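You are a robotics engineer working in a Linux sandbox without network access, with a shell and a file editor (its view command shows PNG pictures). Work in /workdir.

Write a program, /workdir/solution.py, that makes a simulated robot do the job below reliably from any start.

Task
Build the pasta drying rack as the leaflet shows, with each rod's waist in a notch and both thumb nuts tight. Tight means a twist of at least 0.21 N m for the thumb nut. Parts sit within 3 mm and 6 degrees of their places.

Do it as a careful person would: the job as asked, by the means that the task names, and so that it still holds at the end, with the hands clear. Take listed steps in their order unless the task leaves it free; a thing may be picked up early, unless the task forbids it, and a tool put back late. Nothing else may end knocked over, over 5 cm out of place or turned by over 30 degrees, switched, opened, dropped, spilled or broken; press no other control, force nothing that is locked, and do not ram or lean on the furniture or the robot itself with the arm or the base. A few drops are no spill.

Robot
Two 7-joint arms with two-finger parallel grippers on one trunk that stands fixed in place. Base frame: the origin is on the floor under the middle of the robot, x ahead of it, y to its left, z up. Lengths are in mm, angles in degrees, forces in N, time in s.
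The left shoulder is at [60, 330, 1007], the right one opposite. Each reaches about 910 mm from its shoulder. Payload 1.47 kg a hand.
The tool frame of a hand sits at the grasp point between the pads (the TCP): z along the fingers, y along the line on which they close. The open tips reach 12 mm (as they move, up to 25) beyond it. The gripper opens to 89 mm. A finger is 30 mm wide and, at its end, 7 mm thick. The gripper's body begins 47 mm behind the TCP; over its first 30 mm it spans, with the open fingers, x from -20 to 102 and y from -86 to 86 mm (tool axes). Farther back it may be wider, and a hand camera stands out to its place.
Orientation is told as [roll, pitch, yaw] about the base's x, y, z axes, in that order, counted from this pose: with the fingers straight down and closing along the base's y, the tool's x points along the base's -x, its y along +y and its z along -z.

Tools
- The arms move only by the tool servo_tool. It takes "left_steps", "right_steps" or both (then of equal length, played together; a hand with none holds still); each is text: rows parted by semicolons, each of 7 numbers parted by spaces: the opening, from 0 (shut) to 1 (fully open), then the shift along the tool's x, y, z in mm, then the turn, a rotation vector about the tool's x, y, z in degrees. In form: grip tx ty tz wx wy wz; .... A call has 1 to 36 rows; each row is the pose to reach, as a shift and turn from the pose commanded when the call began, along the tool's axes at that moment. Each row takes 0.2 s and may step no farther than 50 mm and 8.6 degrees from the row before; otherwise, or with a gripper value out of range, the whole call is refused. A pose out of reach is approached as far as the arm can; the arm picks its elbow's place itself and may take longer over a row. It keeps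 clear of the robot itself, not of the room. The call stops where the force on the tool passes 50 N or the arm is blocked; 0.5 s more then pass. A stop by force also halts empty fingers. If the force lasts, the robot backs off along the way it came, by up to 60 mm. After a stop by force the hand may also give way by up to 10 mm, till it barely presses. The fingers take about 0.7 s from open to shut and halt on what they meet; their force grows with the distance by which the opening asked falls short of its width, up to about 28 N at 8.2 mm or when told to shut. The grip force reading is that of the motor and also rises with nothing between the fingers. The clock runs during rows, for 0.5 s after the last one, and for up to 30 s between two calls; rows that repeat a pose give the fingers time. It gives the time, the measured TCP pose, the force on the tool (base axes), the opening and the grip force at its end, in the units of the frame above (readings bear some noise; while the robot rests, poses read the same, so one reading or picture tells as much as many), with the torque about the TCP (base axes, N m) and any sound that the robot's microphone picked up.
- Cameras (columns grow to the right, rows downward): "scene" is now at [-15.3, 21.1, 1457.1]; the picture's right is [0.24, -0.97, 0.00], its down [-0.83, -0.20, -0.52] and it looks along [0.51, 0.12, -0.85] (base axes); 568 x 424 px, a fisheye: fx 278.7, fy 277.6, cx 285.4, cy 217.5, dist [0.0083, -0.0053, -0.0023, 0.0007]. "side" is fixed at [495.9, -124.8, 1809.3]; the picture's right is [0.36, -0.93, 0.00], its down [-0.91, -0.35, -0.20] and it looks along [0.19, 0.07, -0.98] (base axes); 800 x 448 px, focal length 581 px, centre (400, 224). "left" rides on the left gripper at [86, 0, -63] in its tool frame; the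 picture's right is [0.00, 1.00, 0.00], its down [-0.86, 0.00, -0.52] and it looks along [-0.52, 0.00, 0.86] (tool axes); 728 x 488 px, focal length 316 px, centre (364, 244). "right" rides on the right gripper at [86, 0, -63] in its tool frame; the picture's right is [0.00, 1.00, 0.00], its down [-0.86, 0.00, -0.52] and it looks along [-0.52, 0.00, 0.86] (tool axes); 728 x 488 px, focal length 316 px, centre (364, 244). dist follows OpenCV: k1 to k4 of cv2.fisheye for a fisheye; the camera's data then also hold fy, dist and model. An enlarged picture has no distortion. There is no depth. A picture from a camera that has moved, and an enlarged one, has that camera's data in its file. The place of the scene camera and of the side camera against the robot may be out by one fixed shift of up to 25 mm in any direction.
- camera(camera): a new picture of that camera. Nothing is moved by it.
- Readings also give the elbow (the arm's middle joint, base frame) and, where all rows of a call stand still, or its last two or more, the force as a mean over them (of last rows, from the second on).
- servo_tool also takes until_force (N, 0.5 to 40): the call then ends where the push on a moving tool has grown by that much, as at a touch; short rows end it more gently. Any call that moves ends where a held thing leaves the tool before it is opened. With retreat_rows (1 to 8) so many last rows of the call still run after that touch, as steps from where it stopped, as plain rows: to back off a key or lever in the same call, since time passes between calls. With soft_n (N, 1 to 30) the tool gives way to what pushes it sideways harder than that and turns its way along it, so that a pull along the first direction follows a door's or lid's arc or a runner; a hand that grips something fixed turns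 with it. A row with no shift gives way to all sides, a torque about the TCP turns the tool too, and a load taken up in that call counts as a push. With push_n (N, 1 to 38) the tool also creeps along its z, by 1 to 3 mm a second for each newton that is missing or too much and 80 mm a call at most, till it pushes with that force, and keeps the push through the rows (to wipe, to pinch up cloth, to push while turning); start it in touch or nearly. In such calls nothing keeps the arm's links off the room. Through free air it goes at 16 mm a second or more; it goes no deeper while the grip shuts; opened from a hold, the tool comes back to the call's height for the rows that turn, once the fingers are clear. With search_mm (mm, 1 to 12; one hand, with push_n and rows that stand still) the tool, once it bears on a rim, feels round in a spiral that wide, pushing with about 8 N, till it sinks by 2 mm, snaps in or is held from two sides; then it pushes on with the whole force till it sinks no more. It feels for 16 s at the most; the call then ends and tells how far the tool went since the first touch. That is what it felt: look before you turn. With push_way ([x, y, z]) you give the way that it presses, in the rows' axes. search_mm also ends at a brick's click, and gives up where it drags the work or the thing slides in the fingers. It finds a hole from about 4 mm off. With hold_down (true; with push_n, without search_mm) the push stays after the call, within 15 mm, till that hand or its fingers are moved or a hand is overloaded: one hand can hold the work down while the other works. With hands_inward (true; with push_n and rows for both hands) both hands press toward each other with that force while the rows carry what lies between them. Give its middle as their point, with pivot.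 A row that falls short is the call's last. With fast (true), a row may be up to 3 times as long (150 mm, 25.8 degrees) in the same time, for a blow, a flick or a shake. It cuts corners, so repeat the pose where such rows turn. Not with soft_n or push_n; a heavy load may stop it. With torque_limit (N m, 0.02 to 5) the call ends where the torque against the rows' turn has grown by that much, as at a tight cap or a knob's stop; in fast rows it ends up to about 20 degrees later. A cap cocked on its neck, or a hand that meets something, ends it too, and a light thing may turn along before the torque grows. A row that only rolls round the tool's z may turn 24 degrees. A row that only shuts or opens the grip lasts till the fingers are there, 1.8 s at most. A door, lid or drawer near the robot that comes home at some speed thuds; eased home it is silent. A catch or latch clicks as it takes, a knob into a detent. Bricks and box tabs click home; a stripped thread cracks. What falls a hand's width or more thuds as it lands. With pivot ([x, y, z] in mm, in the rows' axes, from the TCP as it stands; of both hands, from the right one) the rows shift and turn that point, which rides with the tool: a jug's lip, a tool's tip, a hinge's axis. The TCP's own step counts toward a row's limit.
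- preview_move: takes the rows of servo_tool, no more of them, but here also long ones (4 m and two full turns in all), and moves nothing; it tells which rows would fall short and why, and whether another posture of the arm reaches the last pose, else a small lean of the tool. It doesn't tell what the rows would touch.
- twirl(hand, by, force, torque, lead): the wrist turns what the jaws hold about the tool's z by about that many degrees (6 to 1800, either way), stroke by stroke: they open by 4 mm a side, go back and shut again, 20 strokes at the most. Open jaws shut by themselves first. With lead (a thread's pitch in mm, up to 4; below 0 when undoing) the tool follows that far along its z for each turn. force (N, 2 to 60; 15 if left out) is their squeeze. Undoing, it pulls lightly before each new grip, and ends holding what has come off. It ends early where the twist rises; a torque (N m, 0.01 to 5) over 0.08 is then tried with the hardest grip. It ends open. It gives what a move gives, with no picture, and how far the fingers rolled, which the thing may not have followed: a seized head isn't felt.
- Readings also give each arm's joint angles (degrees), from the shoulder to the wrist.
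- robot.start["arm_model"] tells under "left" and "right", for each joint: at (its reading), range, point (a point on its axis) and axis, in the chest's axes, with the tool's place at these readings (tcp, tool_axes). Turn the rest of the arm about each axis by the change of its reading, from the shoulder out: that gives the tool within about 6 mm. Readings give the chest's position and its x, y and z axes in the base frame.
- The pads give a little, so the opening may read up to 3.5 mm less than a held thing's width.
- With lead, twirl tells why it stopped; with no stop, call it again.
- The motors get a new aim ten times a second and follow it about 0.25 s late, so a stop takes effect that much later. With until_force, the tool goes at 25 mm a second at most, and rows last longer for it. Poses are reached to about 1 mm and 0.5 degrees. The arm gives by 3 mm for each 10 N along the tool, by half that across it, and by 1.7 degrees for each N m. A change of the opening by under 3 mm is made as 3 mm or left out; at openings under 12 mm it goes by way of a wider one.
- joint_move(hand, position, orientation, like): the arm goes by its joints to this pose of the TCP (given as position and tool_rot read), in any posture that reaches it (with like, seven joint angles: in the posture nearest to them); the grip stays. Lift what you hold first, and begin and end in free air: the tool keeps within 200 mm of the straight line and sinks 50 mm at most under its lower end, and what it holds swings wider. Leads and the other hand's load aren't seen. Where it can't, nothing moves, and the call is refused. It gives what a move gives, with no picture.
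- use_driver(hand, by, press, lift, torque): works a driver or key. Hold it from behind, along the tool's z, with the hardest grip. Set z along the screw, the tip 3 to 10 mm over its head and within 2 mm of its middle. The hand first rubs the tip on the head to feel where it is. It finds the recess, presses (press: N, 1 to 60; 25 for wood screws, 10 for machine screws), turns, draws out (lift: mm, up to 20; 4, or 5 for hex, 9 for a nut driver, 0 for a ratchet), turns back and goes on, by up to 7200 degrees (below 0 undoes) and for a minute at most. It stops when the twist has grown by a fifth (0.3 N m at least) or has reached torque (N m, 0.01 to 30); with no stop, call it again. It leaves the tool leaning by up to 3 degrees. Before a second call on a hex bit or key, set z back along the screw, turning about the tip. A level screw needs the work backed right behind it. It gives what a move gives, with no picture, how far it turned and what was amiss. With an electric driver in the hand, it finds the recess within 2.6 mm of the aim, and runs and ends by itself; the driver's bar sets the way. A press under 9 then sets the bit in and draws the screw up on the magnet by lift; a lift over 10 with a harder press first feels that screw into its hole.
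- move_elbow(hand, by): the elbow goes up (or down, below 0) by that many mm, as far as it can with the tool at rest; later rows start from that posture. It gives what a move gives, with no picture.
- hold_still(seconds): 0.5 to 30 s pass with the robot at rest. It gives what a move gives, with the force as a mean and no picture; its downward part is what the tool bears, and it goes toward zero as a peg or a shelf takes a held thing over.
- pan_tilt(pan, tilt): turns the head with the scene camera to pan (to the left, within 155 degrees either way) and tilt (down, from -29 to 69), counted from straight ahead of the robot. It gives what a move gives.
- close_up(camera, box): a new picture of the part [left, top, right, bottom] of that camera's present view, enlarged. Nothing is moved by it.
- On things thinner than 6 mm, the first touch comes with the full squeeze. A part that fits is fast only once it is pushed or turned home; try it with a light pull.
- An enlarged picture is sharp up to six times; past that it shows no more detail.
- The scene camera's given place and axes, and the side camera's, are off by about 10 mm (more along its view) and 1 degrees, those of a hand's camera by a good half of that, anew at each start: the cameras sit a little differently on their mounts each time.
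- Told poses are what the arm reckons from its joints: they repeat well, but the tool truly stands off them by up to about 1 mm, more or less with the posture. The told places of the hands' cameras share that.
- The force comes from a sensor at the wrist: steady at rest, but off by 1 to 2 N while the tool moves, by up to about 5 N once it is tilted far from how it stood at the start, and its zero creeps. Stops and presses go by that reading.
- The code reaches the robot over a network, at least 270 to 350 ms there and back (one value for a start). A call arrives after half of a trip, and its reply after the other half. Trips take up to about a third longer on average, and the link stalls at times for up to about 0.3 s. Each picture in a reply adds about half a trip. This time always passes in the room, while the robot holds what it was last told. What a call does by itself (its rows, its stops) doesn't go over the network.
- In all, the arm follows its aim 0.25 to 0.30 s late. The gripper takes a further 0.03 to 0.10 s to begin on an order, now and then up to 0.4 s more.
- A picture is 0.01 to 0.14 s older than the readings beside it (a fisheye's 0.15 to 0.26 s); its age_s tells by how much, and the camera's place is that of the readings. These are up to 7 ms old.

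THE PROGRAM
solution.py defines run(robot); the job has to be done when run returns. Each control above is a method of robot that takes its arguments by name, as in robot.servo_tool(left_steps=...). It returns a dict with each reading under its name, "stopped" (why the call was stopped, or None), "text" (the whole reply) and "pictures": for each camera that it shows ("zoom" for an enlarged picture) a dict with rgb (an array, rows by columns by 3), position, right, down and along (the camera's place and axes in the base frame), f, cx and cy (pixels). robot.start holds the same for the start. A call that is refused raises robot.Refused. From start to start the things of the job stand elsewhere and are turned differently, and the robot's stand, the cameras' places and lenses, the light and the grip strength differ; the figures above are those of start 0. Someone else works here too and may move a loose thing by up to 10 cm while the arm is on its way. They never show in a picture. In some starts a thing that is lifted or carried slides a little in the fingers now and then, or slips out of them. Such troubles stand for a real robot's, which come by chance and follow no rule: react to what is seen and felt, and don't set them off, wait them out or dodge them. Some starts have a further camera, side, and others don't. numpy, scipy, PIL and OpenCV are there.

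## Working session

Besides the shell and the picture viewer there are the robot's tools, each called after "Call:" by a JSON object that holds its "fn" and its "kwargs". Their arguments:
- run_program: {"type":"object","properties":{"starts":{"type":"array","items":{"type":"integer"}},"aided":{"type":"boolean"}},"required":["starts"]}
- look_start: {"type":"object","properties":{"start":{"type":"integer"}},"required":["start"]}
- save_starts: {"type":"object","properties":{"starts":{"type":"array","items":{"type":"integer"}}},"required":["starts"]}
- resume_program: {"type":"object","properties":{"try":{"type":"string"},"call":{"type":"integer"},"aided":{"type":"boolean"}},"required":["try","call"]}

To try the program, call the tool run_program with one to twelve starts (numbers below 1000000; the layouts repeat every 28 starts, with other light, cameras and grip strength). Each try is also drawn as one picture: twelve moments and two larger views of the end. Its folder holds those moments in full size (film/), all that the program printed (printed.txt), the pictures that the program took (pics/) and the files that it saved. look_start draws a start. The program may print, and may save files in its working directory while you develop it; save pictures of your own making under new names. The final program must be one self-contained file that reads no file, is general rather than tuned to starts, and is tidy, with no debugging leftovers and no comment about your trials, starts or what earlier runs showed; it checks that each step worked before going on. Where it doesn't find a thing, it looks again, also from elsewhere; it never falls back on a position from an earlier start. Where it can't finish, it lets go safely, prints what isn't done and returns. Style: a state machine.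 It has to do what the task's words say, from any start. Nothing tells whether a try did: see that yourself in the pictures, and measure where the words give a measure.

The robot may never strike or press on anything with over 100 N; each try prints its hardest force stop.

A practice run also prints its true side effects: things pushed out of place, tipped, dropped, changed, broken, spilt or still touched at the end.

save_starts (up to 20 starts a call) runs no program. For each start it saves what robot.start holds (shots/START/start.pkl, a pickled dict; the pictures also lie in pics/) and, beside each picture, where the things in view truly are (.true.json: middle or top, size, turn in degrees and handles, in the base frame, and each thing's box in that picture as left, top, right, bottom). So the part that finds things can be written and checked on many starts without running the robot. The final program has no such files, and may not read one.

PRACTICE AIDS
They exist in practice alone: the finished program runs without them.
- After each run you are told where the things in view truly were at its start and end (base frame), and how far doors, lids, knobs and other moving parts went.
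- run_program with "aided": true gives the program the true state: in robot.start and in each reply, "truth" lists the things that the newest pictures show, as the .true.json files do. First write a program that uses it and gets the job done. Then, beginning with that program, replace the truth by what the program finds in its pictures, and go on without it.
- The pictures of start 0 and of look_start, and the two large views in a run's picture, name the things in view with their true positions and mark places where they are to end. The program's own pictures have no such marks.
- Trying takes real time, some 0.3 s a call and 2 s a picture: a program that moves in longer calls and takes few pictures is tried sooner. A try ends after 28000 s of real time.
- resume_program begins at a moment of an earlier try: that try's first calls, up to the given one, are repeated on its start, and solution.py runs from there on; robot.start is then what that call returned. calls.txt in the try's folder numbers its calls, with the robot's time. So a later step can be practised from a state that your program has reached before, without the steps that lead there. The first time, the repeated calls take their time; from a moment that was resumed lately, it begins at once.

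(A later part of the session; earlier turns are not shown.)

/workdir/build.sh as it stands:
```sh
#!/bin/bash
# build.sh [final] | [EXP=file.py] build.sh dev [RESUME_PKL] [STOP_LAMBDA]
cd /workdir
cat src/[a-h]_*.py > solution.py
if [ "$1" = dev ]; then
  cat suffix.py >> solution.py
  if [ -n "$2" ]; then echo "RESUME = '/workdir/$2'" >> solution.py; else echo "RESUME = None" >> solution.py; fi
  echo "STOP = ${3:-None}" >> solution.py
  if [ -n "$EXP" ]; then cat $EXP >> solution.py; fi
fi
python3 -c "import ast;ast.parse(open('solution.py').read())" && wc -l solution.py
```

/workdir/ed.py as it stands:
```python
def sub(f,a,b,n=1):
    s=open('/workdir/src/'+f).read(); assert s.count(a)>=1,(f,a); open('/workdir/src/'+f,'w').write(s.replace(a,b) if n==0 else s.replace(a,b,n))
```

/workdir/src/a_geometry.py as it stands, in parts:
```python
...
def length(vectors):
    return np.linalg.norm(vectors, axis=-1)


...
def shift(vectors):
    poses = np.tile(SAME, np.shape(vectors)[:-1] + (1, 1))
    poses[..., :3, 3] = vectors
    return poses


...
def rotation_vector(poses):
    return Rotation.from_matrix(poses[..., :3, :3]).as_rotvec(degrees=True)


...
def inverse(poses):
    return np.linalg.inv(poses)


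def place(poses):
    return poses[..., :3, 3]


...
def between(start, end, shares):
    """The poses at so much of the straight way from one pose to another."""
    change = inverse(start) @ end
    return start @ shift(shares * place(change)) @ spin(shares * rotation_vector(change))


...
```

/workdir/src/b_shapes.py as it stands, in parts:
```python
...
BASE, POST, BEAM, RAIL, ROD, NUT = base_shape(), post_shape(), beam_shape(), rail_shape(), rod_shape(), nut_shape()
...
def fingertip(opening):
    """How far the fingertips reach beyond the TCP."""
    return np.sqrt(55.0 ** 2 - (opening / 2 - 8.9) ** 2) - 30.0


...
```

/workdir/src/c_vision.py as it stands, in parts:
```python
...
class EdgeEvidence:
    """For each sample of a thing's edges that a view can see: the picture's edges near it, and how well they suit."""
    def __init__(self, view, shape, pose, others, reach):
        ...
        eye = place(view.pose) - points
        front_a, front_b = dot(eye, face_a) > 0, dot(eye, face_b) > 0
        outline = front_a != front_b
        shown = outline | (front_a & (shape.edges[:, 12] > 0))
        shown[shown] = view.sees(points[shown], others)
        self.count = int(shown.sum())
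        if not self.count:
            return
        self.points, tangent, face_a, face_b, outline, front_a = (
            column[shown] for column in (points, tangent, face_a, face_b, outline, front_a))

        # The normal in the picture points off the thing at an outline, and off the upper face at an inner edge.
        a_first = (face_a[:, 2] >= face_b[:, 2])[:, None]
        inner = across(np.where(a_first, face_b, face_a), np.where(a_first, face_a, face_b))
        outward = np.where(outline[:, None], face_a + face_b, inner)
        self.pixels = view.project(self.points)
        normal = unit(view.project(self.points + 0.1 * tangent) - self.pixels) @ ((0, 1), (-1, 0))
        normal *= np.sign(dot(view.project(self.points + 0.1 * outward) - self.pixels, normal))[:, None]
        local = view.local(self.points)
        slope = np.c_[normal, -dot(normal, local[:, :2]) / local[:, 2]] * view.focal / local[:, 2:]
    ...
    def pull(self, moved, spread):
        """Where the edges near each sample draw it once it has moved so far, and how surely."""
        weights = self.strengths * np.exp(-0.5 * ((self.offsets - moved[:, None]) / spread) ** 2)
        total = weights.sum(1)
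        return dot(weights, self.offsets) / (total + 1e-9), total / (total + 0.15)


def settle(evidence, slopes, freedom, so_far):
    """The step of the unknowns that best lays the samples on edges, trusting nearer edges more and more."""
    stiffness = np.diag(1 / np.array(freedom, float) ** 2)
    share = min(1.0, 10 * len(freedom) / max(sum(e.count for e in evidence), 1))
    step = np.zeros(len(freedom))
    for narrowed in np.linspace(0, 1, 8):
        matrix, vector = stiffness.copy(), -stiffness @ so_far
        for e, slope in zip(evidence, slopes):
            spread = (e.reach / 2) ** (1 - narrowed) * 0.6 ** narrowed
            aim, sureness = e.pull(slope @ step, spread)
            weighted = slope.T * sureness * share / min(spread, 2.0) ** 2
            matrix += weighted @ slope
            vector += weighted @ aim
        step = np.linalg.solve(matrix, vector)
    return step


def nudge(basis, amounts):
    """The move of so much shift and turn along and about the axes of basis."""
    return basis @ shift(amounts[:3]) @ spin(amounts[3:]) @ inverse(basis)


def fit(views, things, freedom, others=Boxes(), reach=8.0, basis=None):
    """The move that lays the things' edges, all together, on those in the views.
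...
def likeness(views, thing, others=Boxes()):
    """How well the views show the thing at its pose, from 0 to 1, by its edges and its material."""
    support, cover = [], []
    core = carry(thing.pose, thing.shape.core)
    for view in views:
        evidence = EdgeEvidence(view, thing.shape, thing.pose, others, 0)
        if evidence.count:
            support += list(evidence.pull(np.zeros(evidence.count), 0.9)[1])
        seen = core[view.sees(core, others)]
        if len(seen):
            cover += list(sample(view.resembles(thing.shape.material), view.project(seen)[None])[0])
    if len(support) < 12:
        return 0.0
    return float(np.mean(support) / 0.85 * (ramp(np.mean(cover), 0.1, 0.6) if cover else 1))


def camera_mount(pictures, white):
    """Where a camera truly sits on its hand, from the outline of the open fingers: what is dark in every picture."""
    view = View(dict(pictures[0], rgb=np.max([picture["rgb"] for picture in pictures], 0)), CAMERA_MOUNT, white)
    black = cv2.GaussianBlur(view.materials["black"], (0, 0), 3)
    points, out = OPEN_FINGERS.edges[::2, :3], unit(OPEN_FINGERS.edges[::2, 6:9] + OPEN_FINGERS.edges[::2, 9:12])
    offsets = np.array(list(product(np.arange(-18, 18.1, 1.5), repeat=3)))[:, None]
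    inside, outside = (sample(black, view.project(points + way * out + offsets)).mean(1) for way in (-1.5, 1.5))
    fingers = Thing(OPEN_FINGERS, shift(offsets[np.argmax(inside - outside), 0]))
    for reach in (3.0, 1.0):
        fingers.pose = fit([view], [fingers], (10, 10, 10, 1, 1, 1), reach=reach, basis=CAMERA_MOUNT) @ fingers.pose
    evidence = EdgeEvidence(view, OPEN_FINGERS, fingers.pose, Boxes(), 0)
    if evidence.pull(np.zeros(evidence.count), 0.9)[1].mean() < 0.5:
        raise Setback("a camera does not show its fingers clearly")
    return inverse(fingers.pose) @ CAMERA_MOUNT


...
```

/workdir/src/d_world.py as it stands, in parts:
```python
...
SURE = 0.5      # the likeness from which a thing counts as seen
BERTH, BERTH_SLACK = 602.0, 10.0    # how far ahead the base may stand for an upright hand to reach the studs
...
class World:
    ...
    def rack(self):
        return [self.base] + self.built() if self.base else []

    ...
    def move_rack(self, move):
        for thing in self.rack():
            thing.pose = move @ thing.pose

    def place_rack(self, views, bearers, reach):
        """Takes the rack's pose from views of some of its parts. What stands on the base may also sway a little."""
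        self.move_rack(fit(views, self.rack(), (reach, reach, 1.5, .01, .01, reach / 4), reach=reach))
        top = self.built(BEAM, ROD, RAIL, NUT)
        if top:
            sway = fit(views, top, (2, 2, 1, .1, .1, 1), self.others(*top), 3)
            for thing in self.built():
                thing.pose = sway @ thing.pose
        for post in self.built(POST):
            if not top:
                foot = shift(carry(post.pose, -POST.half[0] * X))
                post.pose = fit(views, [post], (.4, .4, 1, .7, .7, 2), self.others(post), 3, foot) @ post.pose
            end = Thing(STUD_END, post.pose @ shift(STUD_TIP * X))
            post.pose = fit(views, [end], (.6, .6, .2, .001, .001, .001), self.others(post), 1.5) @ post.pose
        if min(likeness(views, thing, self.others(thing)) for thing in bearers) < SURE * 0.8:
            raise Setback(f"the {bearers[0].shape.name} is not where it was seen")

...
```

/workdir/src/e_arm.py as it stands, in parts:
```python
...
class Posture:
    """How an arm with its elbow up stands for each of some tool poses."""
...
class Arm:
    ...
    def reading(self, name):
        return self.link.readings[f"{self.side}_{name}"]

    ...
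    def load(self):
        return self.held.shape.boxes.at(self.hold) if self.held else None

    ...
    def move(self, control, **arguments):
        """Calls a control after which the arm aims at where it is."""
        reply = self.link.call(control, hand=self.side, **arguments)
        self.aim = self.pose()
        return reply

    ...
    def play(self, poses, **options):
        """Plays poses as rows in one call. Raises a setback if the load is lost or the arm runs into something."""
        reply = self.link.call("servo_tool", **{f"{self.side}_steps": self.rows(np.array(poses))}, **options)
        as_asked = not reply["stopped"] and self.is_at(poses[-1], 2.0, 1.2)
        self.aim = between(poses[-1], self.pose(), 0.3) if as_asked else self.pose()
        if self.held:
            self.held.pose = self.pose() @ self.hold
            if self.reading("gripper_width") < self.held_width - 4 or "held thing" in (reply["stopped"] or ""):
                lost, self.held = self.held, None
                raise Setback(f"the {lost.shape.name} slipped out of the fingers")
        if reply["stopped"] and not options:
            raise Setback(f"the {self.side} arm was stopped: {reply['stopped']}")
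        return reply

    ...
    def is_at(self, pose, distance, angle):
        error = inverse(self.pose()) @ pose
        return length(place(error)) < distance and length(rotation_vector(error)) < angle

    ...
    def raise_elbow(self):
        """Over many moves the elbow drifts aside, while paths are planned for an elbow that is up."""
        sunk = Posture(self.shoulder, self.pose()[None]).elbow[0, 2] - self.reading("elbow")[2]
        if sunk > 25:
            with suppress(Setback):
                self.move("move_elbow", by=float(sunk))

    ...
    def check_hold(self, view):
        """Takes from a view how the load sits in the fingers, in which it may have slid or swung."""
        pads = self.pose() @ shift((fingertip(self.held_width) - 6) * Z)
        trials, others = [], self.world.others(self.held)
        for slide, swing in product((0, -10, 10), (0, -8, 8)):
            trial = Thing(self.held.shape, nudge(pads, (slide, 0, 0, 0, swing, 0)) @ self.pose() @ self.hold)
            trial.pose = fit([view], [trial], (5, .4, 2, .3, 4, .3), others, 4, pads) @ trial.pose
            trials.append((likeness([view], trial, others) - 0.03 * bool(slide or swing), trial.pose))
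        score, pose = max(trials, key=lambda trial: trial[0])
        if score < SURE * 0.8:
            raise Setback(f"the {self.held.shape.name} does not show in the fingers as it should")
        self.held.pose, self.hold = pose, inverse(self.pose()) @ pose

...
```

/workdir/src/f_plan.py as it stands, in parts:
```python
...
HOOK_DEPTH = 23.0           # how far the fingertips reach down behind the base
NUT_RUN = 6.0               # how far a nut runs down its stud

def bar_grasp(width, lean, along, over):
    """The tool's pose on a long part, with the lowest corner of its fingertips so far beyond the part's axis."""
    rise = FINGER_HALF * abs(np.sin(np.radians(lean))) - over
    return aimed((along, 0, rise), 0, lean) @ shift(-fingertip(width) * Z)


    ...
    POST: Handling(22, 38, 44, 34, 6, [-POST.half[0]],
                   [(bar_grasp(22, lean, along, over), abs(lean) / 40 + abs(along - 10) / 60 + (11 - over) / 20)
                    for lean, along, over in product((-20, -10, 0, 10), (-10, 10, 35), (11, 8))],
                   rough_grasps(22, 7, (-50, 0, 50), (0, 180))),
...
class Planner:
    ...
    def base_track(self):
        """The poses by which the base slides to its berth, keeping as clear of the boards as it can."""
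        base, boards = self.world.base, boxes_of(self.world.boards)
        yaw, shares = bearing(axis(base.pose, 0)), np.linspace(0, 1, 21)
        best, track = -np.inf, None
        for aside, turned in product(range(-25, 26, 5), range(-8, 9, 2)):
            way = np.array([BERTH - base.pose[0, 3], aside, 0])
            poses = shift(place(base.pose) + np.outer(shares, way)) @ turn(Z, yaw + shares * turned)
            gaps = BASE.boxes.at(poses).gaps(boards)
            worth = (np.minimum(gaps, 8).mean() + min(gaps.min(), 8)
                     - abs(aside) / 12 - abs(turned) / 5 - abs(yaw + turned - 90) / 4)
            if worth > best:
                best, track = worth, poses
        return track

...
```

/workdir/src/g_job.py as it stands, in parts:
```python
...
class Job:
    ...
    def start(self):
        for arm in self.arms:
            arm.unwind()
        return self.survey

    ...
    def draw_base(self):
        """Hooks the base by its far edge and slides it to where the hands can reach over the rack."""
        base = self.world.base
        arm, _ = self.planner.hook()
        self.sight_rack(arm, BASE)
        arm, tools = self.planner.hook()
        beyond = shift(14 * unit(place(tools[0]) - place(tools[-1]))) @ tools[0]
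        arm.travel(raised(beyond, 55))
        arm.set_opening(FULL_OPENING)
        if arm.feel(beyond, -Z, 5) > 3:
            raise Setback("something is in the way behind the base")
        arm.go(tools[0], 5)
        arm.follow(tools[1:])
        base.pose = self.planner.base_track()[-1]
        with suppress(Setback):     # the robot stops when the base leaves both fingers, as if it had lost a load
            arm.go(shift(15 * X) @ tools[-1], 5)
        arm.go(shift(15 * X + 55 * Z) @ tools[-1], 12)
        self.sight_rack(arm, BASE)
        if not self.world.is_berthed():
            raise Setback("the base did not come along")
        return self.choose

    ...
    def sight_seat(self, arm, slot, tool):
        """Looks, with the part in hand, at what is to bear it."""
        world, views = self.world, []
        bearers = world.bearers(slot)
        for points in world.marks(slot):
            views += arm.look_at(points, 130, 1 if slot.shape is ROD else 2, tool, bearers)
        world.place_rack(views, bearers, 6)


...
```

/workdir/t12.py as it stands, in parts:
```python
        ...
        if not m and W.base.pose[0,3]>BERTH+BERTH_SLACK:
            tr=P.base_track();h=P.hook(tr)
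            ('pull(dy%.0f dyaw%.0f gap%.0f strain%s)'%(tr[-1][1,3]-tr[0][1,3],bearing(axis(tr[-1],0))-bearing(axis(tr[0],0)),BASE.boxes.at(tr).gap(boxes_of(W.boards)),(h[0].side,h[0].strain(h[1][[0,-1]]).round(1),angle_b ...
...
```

View /workdir/v/o.png

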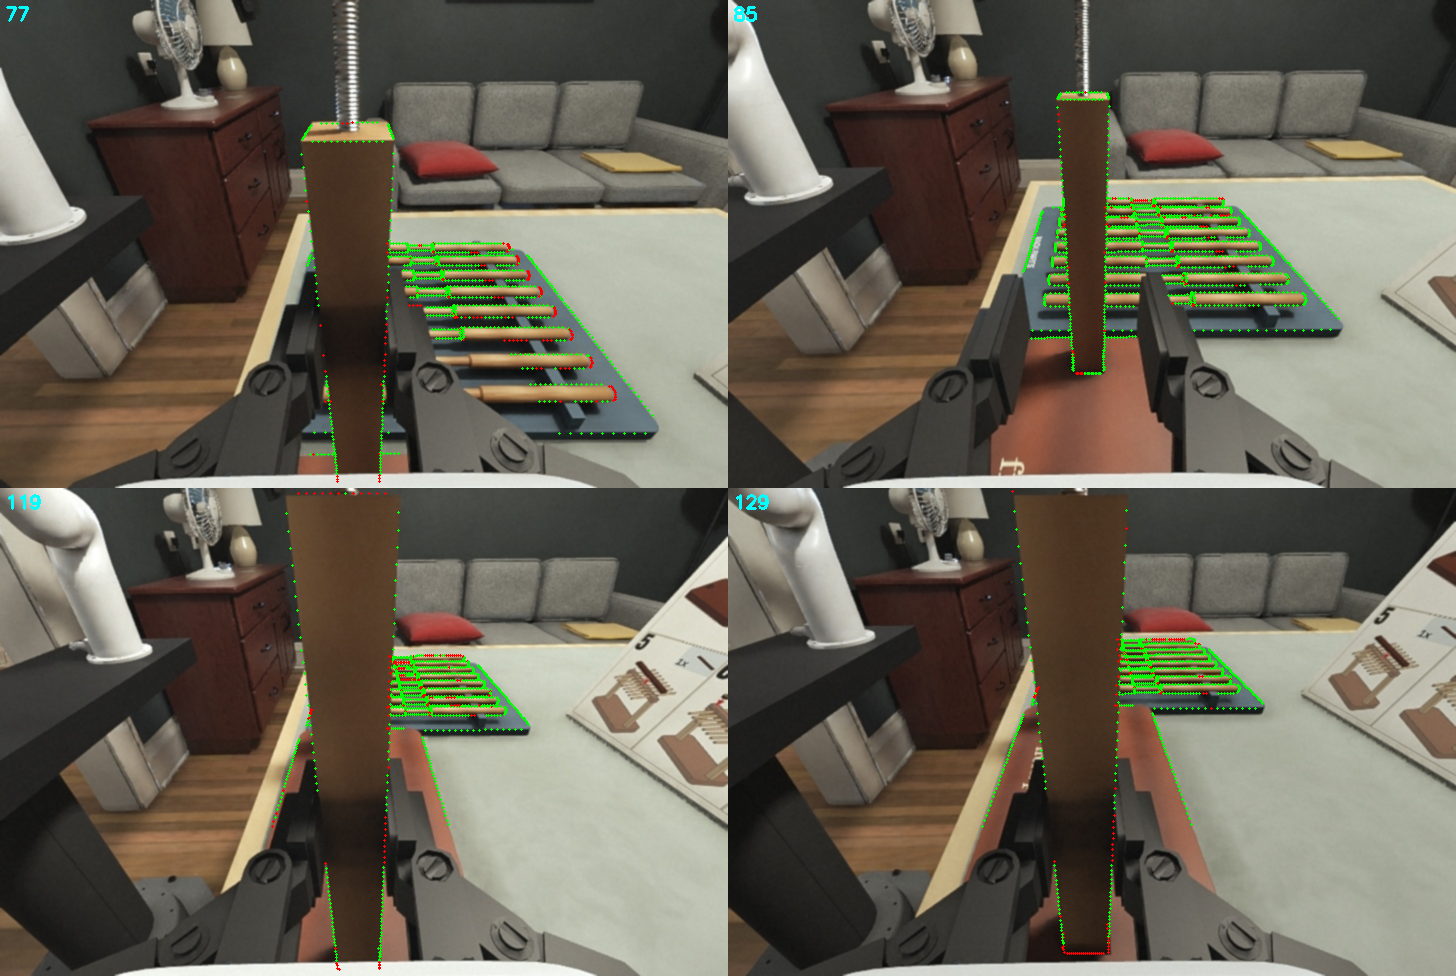

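```bash
cd /workdir && grep -E "#(64|65|69|70|74|75|83|86|102|109|112|113|117|132|133|162|163) " runs/013_start2/log.txt | sed -E 's/F \[[^]]*\]//' | cut -c1-150; python3 -c "
import pickle;s=pickle.load(open('shots/2/start.pkl','rb'))
for h in ('left','right'):print([j['range'] for j in s['arm_model'][h]['joints']] if 'joints' in s['arm_model'][h] else s['arm_model'][h])" | cut -c1-900
```

```text
  #64 servo r n19  [662.4, -206.7, 843.3] [12.2, 3.6, -83.5]  w 22.0 j [-14  31  28 104 -19  37 -73] t98   
  #65 servo r n4  [650.0, -145.5, 827.1] [14.9, -0.1, -65.9]  w 22.0 j [-10  33  30 106 -25  32 -81] t100   
  #69 servo r n15  [623.2, -77.3, 859.1] [-1.2, 14.6, -160.5]  w 22.0 j [ 12  26  13 106 -10  34  11] t106   
  #70 servo r n8  [611.4, -46.7, 841.4] [-10.6, 10.6, 158.1]  w 22.0 j [ 23  28   5 106  -6  31  53] t108   
  #74 servo r n22  [611.3, -86.0, 966.5] [-48.3, 62.8, -144.7]  w 22.0 j [-51  50  70 110  40  42 -90] t116   
  #75 servo r n10  [612.2, -95.0, 917.5] [131.2, 90.0, 40.9]  w 22.0 j [ -53   73   70  106   35   47 -122] t119   
  #83 servo r n7  [610.4, -166.3, 884.1] [-6.7, 89.6, -97.2]  w 44.1 j [ -58   74   66  103   31   55 -122] t131   
  #86 move_ r n1  [610.9, -166.2, 885.0] [5.5, 89.7, -85.0]  w 44.1 j [ -24   47   19   99   73   85 -142] t134   
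  #102 servo r n19  [625.8, -242.6, 829.4] [-14.9, -0.2, 91.1]  w 22.0 j [ 51  29 -43 117  34  30  75] t162   
  #109 servo r n12  [420.5, -540.3, 1059.7] [-0.1, 15.2, 159.8]  w 22.0 j [ 39 -46 -51 127 -39  72  21] t168   
  #112 servo r n15  [630.5, -378.3, 881.9] [14.6, 2.5, -101.3]  w 22.0 j [ -8  16   3 116   0  33 -84] t174   
  #113 servo r n3  [658.0, -356.2, 858.1] [15.3, -0.3, -88.7]  w 22.0 j [ -8  22   6 112  -2  31 -92] t176   
  #117 servo r n18  [608.9, -330.1, 892.6] [-14.2, 89.7, -104.7]  w 22.0 j [ -42   54   23   86   57   96 -135] t183   
  #132 servo r n24  [617.4, -282.8, 907.9] [-42.2, 3.5, 172.2]  w 22.0 j [-20  21  12 108  46  59 -30] t204   
  #133 servo r n19  [626.1, -242.5, 829.8] [-15.0, -0.1, 91.3]  w 22.0 j [ 23  22 -14 118   7  25  94] t209   
  #162 servo r n15  [642.6, -304.1, 858.5] [1.8, 14.5, -171.5]  w 22.0 j [  1  20   2 115  -2  31  -4] t257   
  #163 servo r n13  [658.1, -356.0, 857.8] [14.7, 0.0, -89.0]  w 22.0 j [-18  24  16 111 -10  32 -87] t261   
{'at': [47.04, -9.59, -18.36, 117.04, -3.13, 72.12, -150.13], 'range': [[-175.0, 175.0], [-116.0, 118.0], [-175.0, 175.0], [-3.0, 181.0], [-175.0, 175.0], [-95.0, 178.0], [-175.0, 175.0]], 'point': [[60.0, 330.0, 0.0], [60.0, 330.0, 0.0], [26.7, 365.7, 288.9], [72.3, 341.0, 297.2], [377.6, 170.4, 265.5], [377.6, 170.4, 265.5], [443.4, 132.5, 168.5]], 'axis': [[0.0, 0.0, -1.0], [0.7319, 0.6814, 0.0], [0.1135, -0.1219, -0.986], [0.483, 0.874, -0.0525], [-0.8249, 0.4743, 0.3075], [0.4983, 0.867, -0.0004], [0.0006, 0.0001, 1.0]], 'slides': [False, False, False, False, False, False, False], 'tcp': [443.4, 132.5, 18.7], 'tool_axes': [[-1.0, 0.0003, 0.0006], [0.0003, 1.0, -0.0001], [-0.0006, -0.0001, -1.0]]}
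{'at': [-58.42, -15.1, 6.79, 123.34, 1.83, 71.72, 127.58], 'range': [[-175.0, 175.0], [-116.0, 118.0], [-175.0, 175.0], [-3.0, 181.0], [-175.0, 175.0], [-95.0, 178.0], [-175.0, 175.0]], 'point': [[60.0, -330.0, 0.0], [60.0, -330.0, 0.0], [20.0, -265.0, 282.9], [51.7, -304.6, 296.5], [266.6, -580.1, 262.3], [266.6, -580.1, 262.3], [312.9, -640.3, 165.2]], 'axis': [[0.0, 0.0, 1.0], [0.8519, 0.5237, 0.0], [-0.1365, 0.222, 0.9655], [0.7862, 0.6172, -0.0308], [0.5785, -0.7526, -0.3145], [0.7927, 0.6096, -0.0005], [-0.0009, 0.0004, -1.0]], 'slides': [False, False, False, False, False, False, False], 'tcp': [312.7, -640.3, 15.4], 'tool_axes': [[-1.0, 0.0004, 0.0009], [0.0004, 1.0, 0.0004], [-0.0009, 0.0004, -1.0]]}
```

```bash
cd /workdir && python3 - <<'EOF'
from ed import sub
sub('e_arm.py','''        as_asked = not reply["stopped"] and self.is_at(poses[-1], 2.0, 1.2)
        self.aim = between(poses[-1], self.pose(), 0.3) if as_asked else self.pose()
''','''        # The arm comes to rest within a millimetre of its aim, or else gives way to a load, or else has a new aim.
        if self.is_at(poses[-1], 2.0, 1.2) and not reply["stopped"]:
            self.aim = between(poses[-1], self.pose(), 0.3)
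        else:
            loaded = length(np.array(self.reading("force"))) > 3
            self.aim = poses[-1] if loaded and not reply["stopped"] and not options else self.pose()
''')
sub('e_arm.py','''        sunk = Posture(self.shoulder, self.pose()[None]).elbow[0, 2] - self.reading("elbow")[2]
        if sunk > 25:
            with suppress(Setback):
                self.move("move_elbow", by=float(sunk))''','''        drift = Posture(self.shoulder, self.pose()[None]).elbow[0] - self.reading("elbow")
        if length(drift) > 60:
            with suppress(Setback):
                self.move("move_elbow", by=float(abs(drift[2]) + 20))''')
sub('e_arm.py','''            trials.append((likeness([view], trial, others) - 0.03 * bool(slide or swing), trial.pose))
        score, pose = max(trials, key=lambda trial: trial[0])
        if score < SURE * 0.8:''','''            trials.append((agreement(view, trial, others) - 0.05 * bool(slide or swing), trial))
        best = max(trials, key=lambda trial: trial[0])[1]
        if likeness([view], best, others) < SURE * 0.7:''')
sub('e_arm.py','self.held.pose, self.hold = pose, inverse(self.pose()) @ pose','self.held.pose, self.hold = best.pose, inverse(self.pose()) @ best.pose')
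sub('c_vision.py','''        self.points, tangent, face_a, face_b, outline, front_a = (
            column[shown] for column in (points, tangent, face_a, face_b, outline, front_a))
''','''        self.points, tangent, face_a, face_b, outline, front_a = (
            column[shown] for column in (points, tangent, face_a, face_b, outline, front_a))
        self.crosswise = (np.abs(shape.edges[shown, 3]) < 0.5) & (shape is not NUT)
''')
sub('c_vision.py','''def settle(''','''    def support(self):
        return self.pull(np.zeros(self.count), 0.9)[1]


def settle(''')
sub('c_vision.py','''total / (total + 0.15)


    def support''','''total / (total + 0.15)

    def support''')
sub('c_vision.py','support += list(evidence.pull(np.zeros(evidence.count), 0.9)[1])','support += list(evidence.support())')
sub('c_vision.py','if evidence.pull(np.zeros(evidence.count), 0.9)[1].mean() < 0.5:','if evidence.support().mean() < 0.5:')
sub('c_vision.py','''def camera_mount(''','''def agreement(view, thing, others):
    """Ranks poses of one thing. Its cross edges add up, so that a pose gains nothing by hiding them."""
    evidence = EdgeEvidence(view, thing.shape, thing.pose, others, 0)
    if evidence.count < 12 or evidence.crosswise.all():
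        return 0.0
    return evidence.support()[~evidence.crosswise].mean() + evidence.support()[evidence.crosswise].sum() / 80


def camera_mount(''')
sub('f_plan.py','''[(bar_grasp(22, lean, along, over), abs(lean) / 40 + abs(along - 10) / 60 + (11 - over) / 20)
                    for lean, along, over in product((-20, -10, 0, 10), (-10, 10, 35), (11, 8))]''','''[(bar_grasp(22, lean, along + 0.7 * lean, over), abs(lean) / 40 + along / 100 + (11 - over) / 20)
                    for lean, along, over in product((-20, -10, 0, 10), (24, 40), (11, 8))]''')
sub('g_job.py','1 if slot.shape is ROD else 2, tool','1 if slot.shape in (POST, ROD) else 2, tool')
sub('d_world.py','''        self.move_rack(fit(views, self.rack(), (reach, reach, 1.5, .01, .01, reach / 4), reach=reach))''','''        height = 1.5 if len(views) > 1 else 0.1
        self.move_rack(fit(views, self.rack(), (reach, reach, height, .01, .01, reach / 4), reach=reach))''')
sub('f_plan.py','way = np.array([BERTH - base.pose[0, 3], aside, 0])','way = np.array([BERTH - ARM_GIVE - base.pose[0, 3], aside, 0])')
sub('f_plan.py','''NUT_RUN = 6.0 ''','''ARM_GIVE = 6.0              # how far the base lags behind the hand that draws it
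NUT_RUN = 6.0 ''')
sub('g_job.py','shift(15 * X) @ tools[-1], 5)','shift(22 * X) @ tools[-1], 5)')
sub('g_job.py','shift(15 * X + 55 * Z)','shift(22 * X + 55 * Z)')
EOF
sed -i 's/P.hook(tr)/P.hook()/' t12.py; cat t12.py | head -70; cat > t14.py <<'EOF'
from vv import *
for n in (77,81,119):
    v,W,a,d=load('013',n);h=a.hold.copy();t=time.time();a.check_hold(v);m=inverse(h)@a.hold;print(n,place(m).round(1),rotation_vector(m).round(1),time.time()-t)
    for sl,sw in ((6,0),(-6,0),(12,0),(-12,0),(0,5),(0,-5),(4,10)):
        pads=shift((fingertip(22)-6)*Z);a.hold=nudge(pads,(sl,0,0,0,sw,0))@h
        try:a.check_hold(v);m=inverse(h)@a.hold;print('   ',sl,sw,place(m).round(1),rotation_vector(m).round(1))
        except Setback as e:print('   ',sl,sw,e)
EOF
python3 t14.py
```

```text
import warnings;warnings.simplefilter('ignore')
from dev import *
for n in map(int,sys.argv[1:]):
    W=truth_world(n);L,A=fake_arms(W);P=Planner(W,A);out=[];t0=time.time()
    for it in range(30):
        sl=W.open_slots()
        if not sl:break
        t1=time.time();m=P.clear(W.rack_zone())
        if not m and W.base.pose[0,3]>BERTH+BERTH_SLACK:
            tr=P.base_track();h=P.hook()
            ('pull(dy%.0f dyaw%.0f gap%.0f strain%s)'%(tr[-1][1,3]-tr[0][1,3],bearing(axis(tr[-1],0))-bearing(axis(tr[0],0)),BASE.boxes.at(tr).gap(boxes_of(W.boards)),(h[0].side,h[0].strain(h[1][[0,-1]]).round(1),angle_between(axis(h[1][[0,-1]],2),-Z).round())));W.base.pose=tr[-1];continue
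        m=m or P.fill(sl)
        if not m: out.append('STUCK '+str(sl[0]));break
        gi=[i for i,g in enumerate(m.handling.grasps) if g is m.grasp or np.allclose(g,m.grasp)][0]
        c0,t_pick=P.holds_at(m.arm,m.thing,m.thing.pose,m.grasp[None]);c0=c0[0];t_pick=t_pick[0];a=m.arm
        def route(a,goal,tag):
            t2=time.time();r=next(a.routes(goal),None)
            if r is None: out.append('!!NOROUTE '+tag+m.thing.shape.name)
            elif time.time()-t2>1.5 or len(r)>32: out.append('(%s %s %d rows %.0fs)'%(tag,m.thing.shape.name,len(r),time.time()-t2))
            L.put(a,goal)
        if not a.other.is_parked():route(a.other,a.other.homes()[0],'park')
        L.readings[a.side+'_gripper_width']=m.handling.opening
        route(a,backed(t_pick,HOVER),'to');L.put(a,raised(t_pick,30));a.held,a.hold=m.thing,inverse(m.grasp);L.readings[a.side+'_gripper_width']=m.handling.width
        tool=P.holds_at(a,m.thing,P.start_of(m.slot) if m.slot else m.pose,m.grasp[None],bool(m.slot))[1][0]
        route(a,raised(tool,m.handling.entry if m.slot else 30),'carry');a.held=None;L.readings[a.side+'_gripper_width']=m.handling.release
        if m.slot:
            c,tool=P.holds_at(m.arm,m.thing,P.start_of(m.slot),m.grasp[None],True)
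            m.thing.pose=W.seat(m.slot);m.slot.thing=m.thing;m.slot.tight=True;W.loose.remove(m.thing)
            if m.thing.shape in(POST,NUT):out.append('%s%s g%d %.1f/%.1f'%(m.arm.side[0].upper(),m.thing.shape.name[:2],gi,c0,c[0]))
        else:
            c,tool=P.holds_at(m.arm,m.thing,m.pose,m.grasp[None])
            out.append('[%s %s g%d %.1f/%.1f->%s up%.1f %.0fs]'%(m.arm.side[0].upper(),m.thing.shape.name,gi,c0,c[0],place(m.pose).round(),m.pose[2,2],time.time()-t1))
            p=m.pose
            if m.thing.shape is NUT and p[2,2]>.5:p=shift(place(p)-(0,0,2.5*(p[2,2]<.99)))
            if m.thing.shape is NUT and -.5<p[2,2]<-.1:p=shift((0,0,-.8))@p@turn(Y,-10)
            m.thing.pose=tidied(m.thing.shape,p)
        L.put(m.arm,backed(tool[0],NEAR if m.slot else HOVER))
    print(n,'%.0fs'%(time.time()-t0),' '.join(out),flush=True)
77 [-0.1 -0.  -0.9] [ 0.  -0.3 -0. ] 0.19671201705932617
    6 0 [-0.1 -0.  -0.9] [ 0.  -0.3 -0. ]
    -6 0 [-0.1 -0.  -1. ] [ 0.  -0.3 -0. ]
    12 0 [-0.1 -0.  -0.9] [ 0.  -0.3 -0. ]
    -12 0 [-0.1 -0.  -0.9] [ 0.  -0.2 -0. ]
    0 5 [-0.1 -0.  -1. ] [ 0.  -0.3 -0. ]
    0 -5 [-0.1 -0.  -0.9] [ 0.  -0.3 -0. ]
    4 10 [-0.1 -0.  -0.9] [ 0.  -0.3 -0. ]
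81 [ 0.1 -0.   0.1] [-0.1 -0.1 -0. ] 0.19033122062683105
    6 0 [ 0.1 -0.   0. ] [-0.1 -0.1 -0. ]
    -6 0 [ 0.1 -0.  -0. ] [-0.1 -0.1 -0. ]
    12 0 [ 0.1 -0.   0.1] [-0.1 -0.1 -0. ]
    -12 0 [ 0.1 -0.   0.1] [-0.1 -0.1 -0. ]
    0 5 [ 0.1 -0.   0. ] [-0.1 -0.1 -0. ]
    0 -5 [ 0.1 -0.   0.1] [-0.1 -0.1 -0. ]
    4 10 [ 0.1 -0.   0. ] [-0.1 -0.1 -0. ]
119 [ 0.3  0.  -2. ] [ 0.  -1.5 -0.1] 0.17992424964904785
    6 0 [ 9.3 -0.1 -0.6] [ 0.  -0.2 -0. ]
    -6 0 [ 9.1 -0.1 -0.6] [ 0.  -0.3 -0. ]
    12 0 [ 0.3  0.  -2. ] [ 0.  -1.5 -0.1]
    -12 0 [-10.5  -0.   -0.6] [ 0.  -0.1  0. ]
    0 5 [ 8.8 -0.1 -0.7] [ 0.  -0.3 -0. ]
    0 -5 [ 0.3  0.  -2. ] [ 0.  -1.5 -0.1]
    4 10 [ 8.9 -0.1 -0.6] [ 0.  -0.3 -0. ]
```

```bash
cd /workdir && (python3 t12.py $(seq 0 27) > t12.out 2>&1 &) ; ./build.sh dev runs/013_start2/s0085.pkl "lambda job,name: job.setbacks>=2"; head -3 runs/013_start2/calls.txt | cut -c1-200; grep -n "^85\b\|^ *85" runs/013_start2/calls.txt | cut -c1-100
```

```text
1993 solution.py
1 3.6 s joint_move
2 7.4 s joint_move
3 7.8 s preview_move
85:85 132.4 s camera
```

Call:
{"fn": "resume_program", "kwargs": {"try": "013_start2", "call": 85, "aided": true}}

```text
start 2: the program ran to its end; ended at 416 s after 184 calls; force stops 0; side effects: rack rod7 is still touched; picture: runs/014_start2/film.png
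truly, at the start (base frame, mm): pasta rack base middle [733.0, -201.0, 754.0], turned -91.0 degrees; square post middle [711.0, -532.0, 771.0], turned -92.0 degrees; square post middle [709.0, -582.0, 771.0], turned -92.0 degrees; notched beam middle [713.0, -420.0, 770.0], turned -2.0 degrees; clamp rail middle [711.0, -478.0, 766.0], turned -2.0 degrees; drying rod middle [698.0, 200.0, 768.0], turned -91.0 degrees; drying rod middle [697.0, 169.0, 768.0], turned -91.0 degrees; drying rod middle [696.0, 138.0, 768.0], turned -91.0 degrees; drying rod middle [695.0, 107.0, 768.0], turned -91.0 degrees; drying rod middle [695.0, 76.0, 768.0], turned -91.0 degrees; drying rod middle [694.0, 45.0, 768.0], turned -91.0 degrees; drying rod middle [693.0, 14.0, 768.0], turned -91.0 degrees; drying rod middle [693.0, -17.0, 768.0], turned -91.0 degrees; thumb nut middle [663.0, -640.0, 760.0], turned -3.0 degrees; thumb nut middle [569.0, -629.0, 760.0], turned 59.0 degrees; rack rod board middle [695.0, 91.0, 754.0], turned -91.0 degrees
truly, at the end (base frame, mm): pasta rack base middle [611.0, -200.0, 754.0], turned -91.0 degrees; square post middle [613.0, -82.0, 868.0], turned -1.0 degrees; square post middle [610.0, -318.0, 868.0], turned -1.0 degrees; notched beam middle [611.0, -200.0, 961.0], turned 89.0 degrees; clamp rail middle [711.0, -478.0, 766.0], turned -2.0 degrees; drying rod middle [698.0, 200.0, 768.0], turned -91.0 degrees; drying rod middle [697.0, 169.0, 768.0], turned -91.0 degrees; drying rod middle [696.0, 138.0, 768.0], turned -91.0 degrees; drying rod middle [695.0, 107.0, 768.0], turned -91.0 degrees; drying rod middle [695.0, 76.0, 768.0], turned -91.0 degrees; drying rod middle [694.0, 45.0, 768.0], turned -91.0 degrees; drying rod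 middle [694.0, 14.0, 768.0], turned -91.0 degrees; drying rod middle [602.0, -250.0, 1015.0], turned -90.0 degrees; thumb nut middle [663.0, -640.0, 760.0], turned -3.0 degrees; thumb nut middle [569.0, -629.0, 760.0], turned 59.0 degrees; rack frame board middle [709.0, -524.0, 750.0], turned -92.0 degrees
Setback in pick: the fingers met something on their way to the rod.
Setback in insert: the rod 1 does not go into its seat.
calls 269 real 392
```

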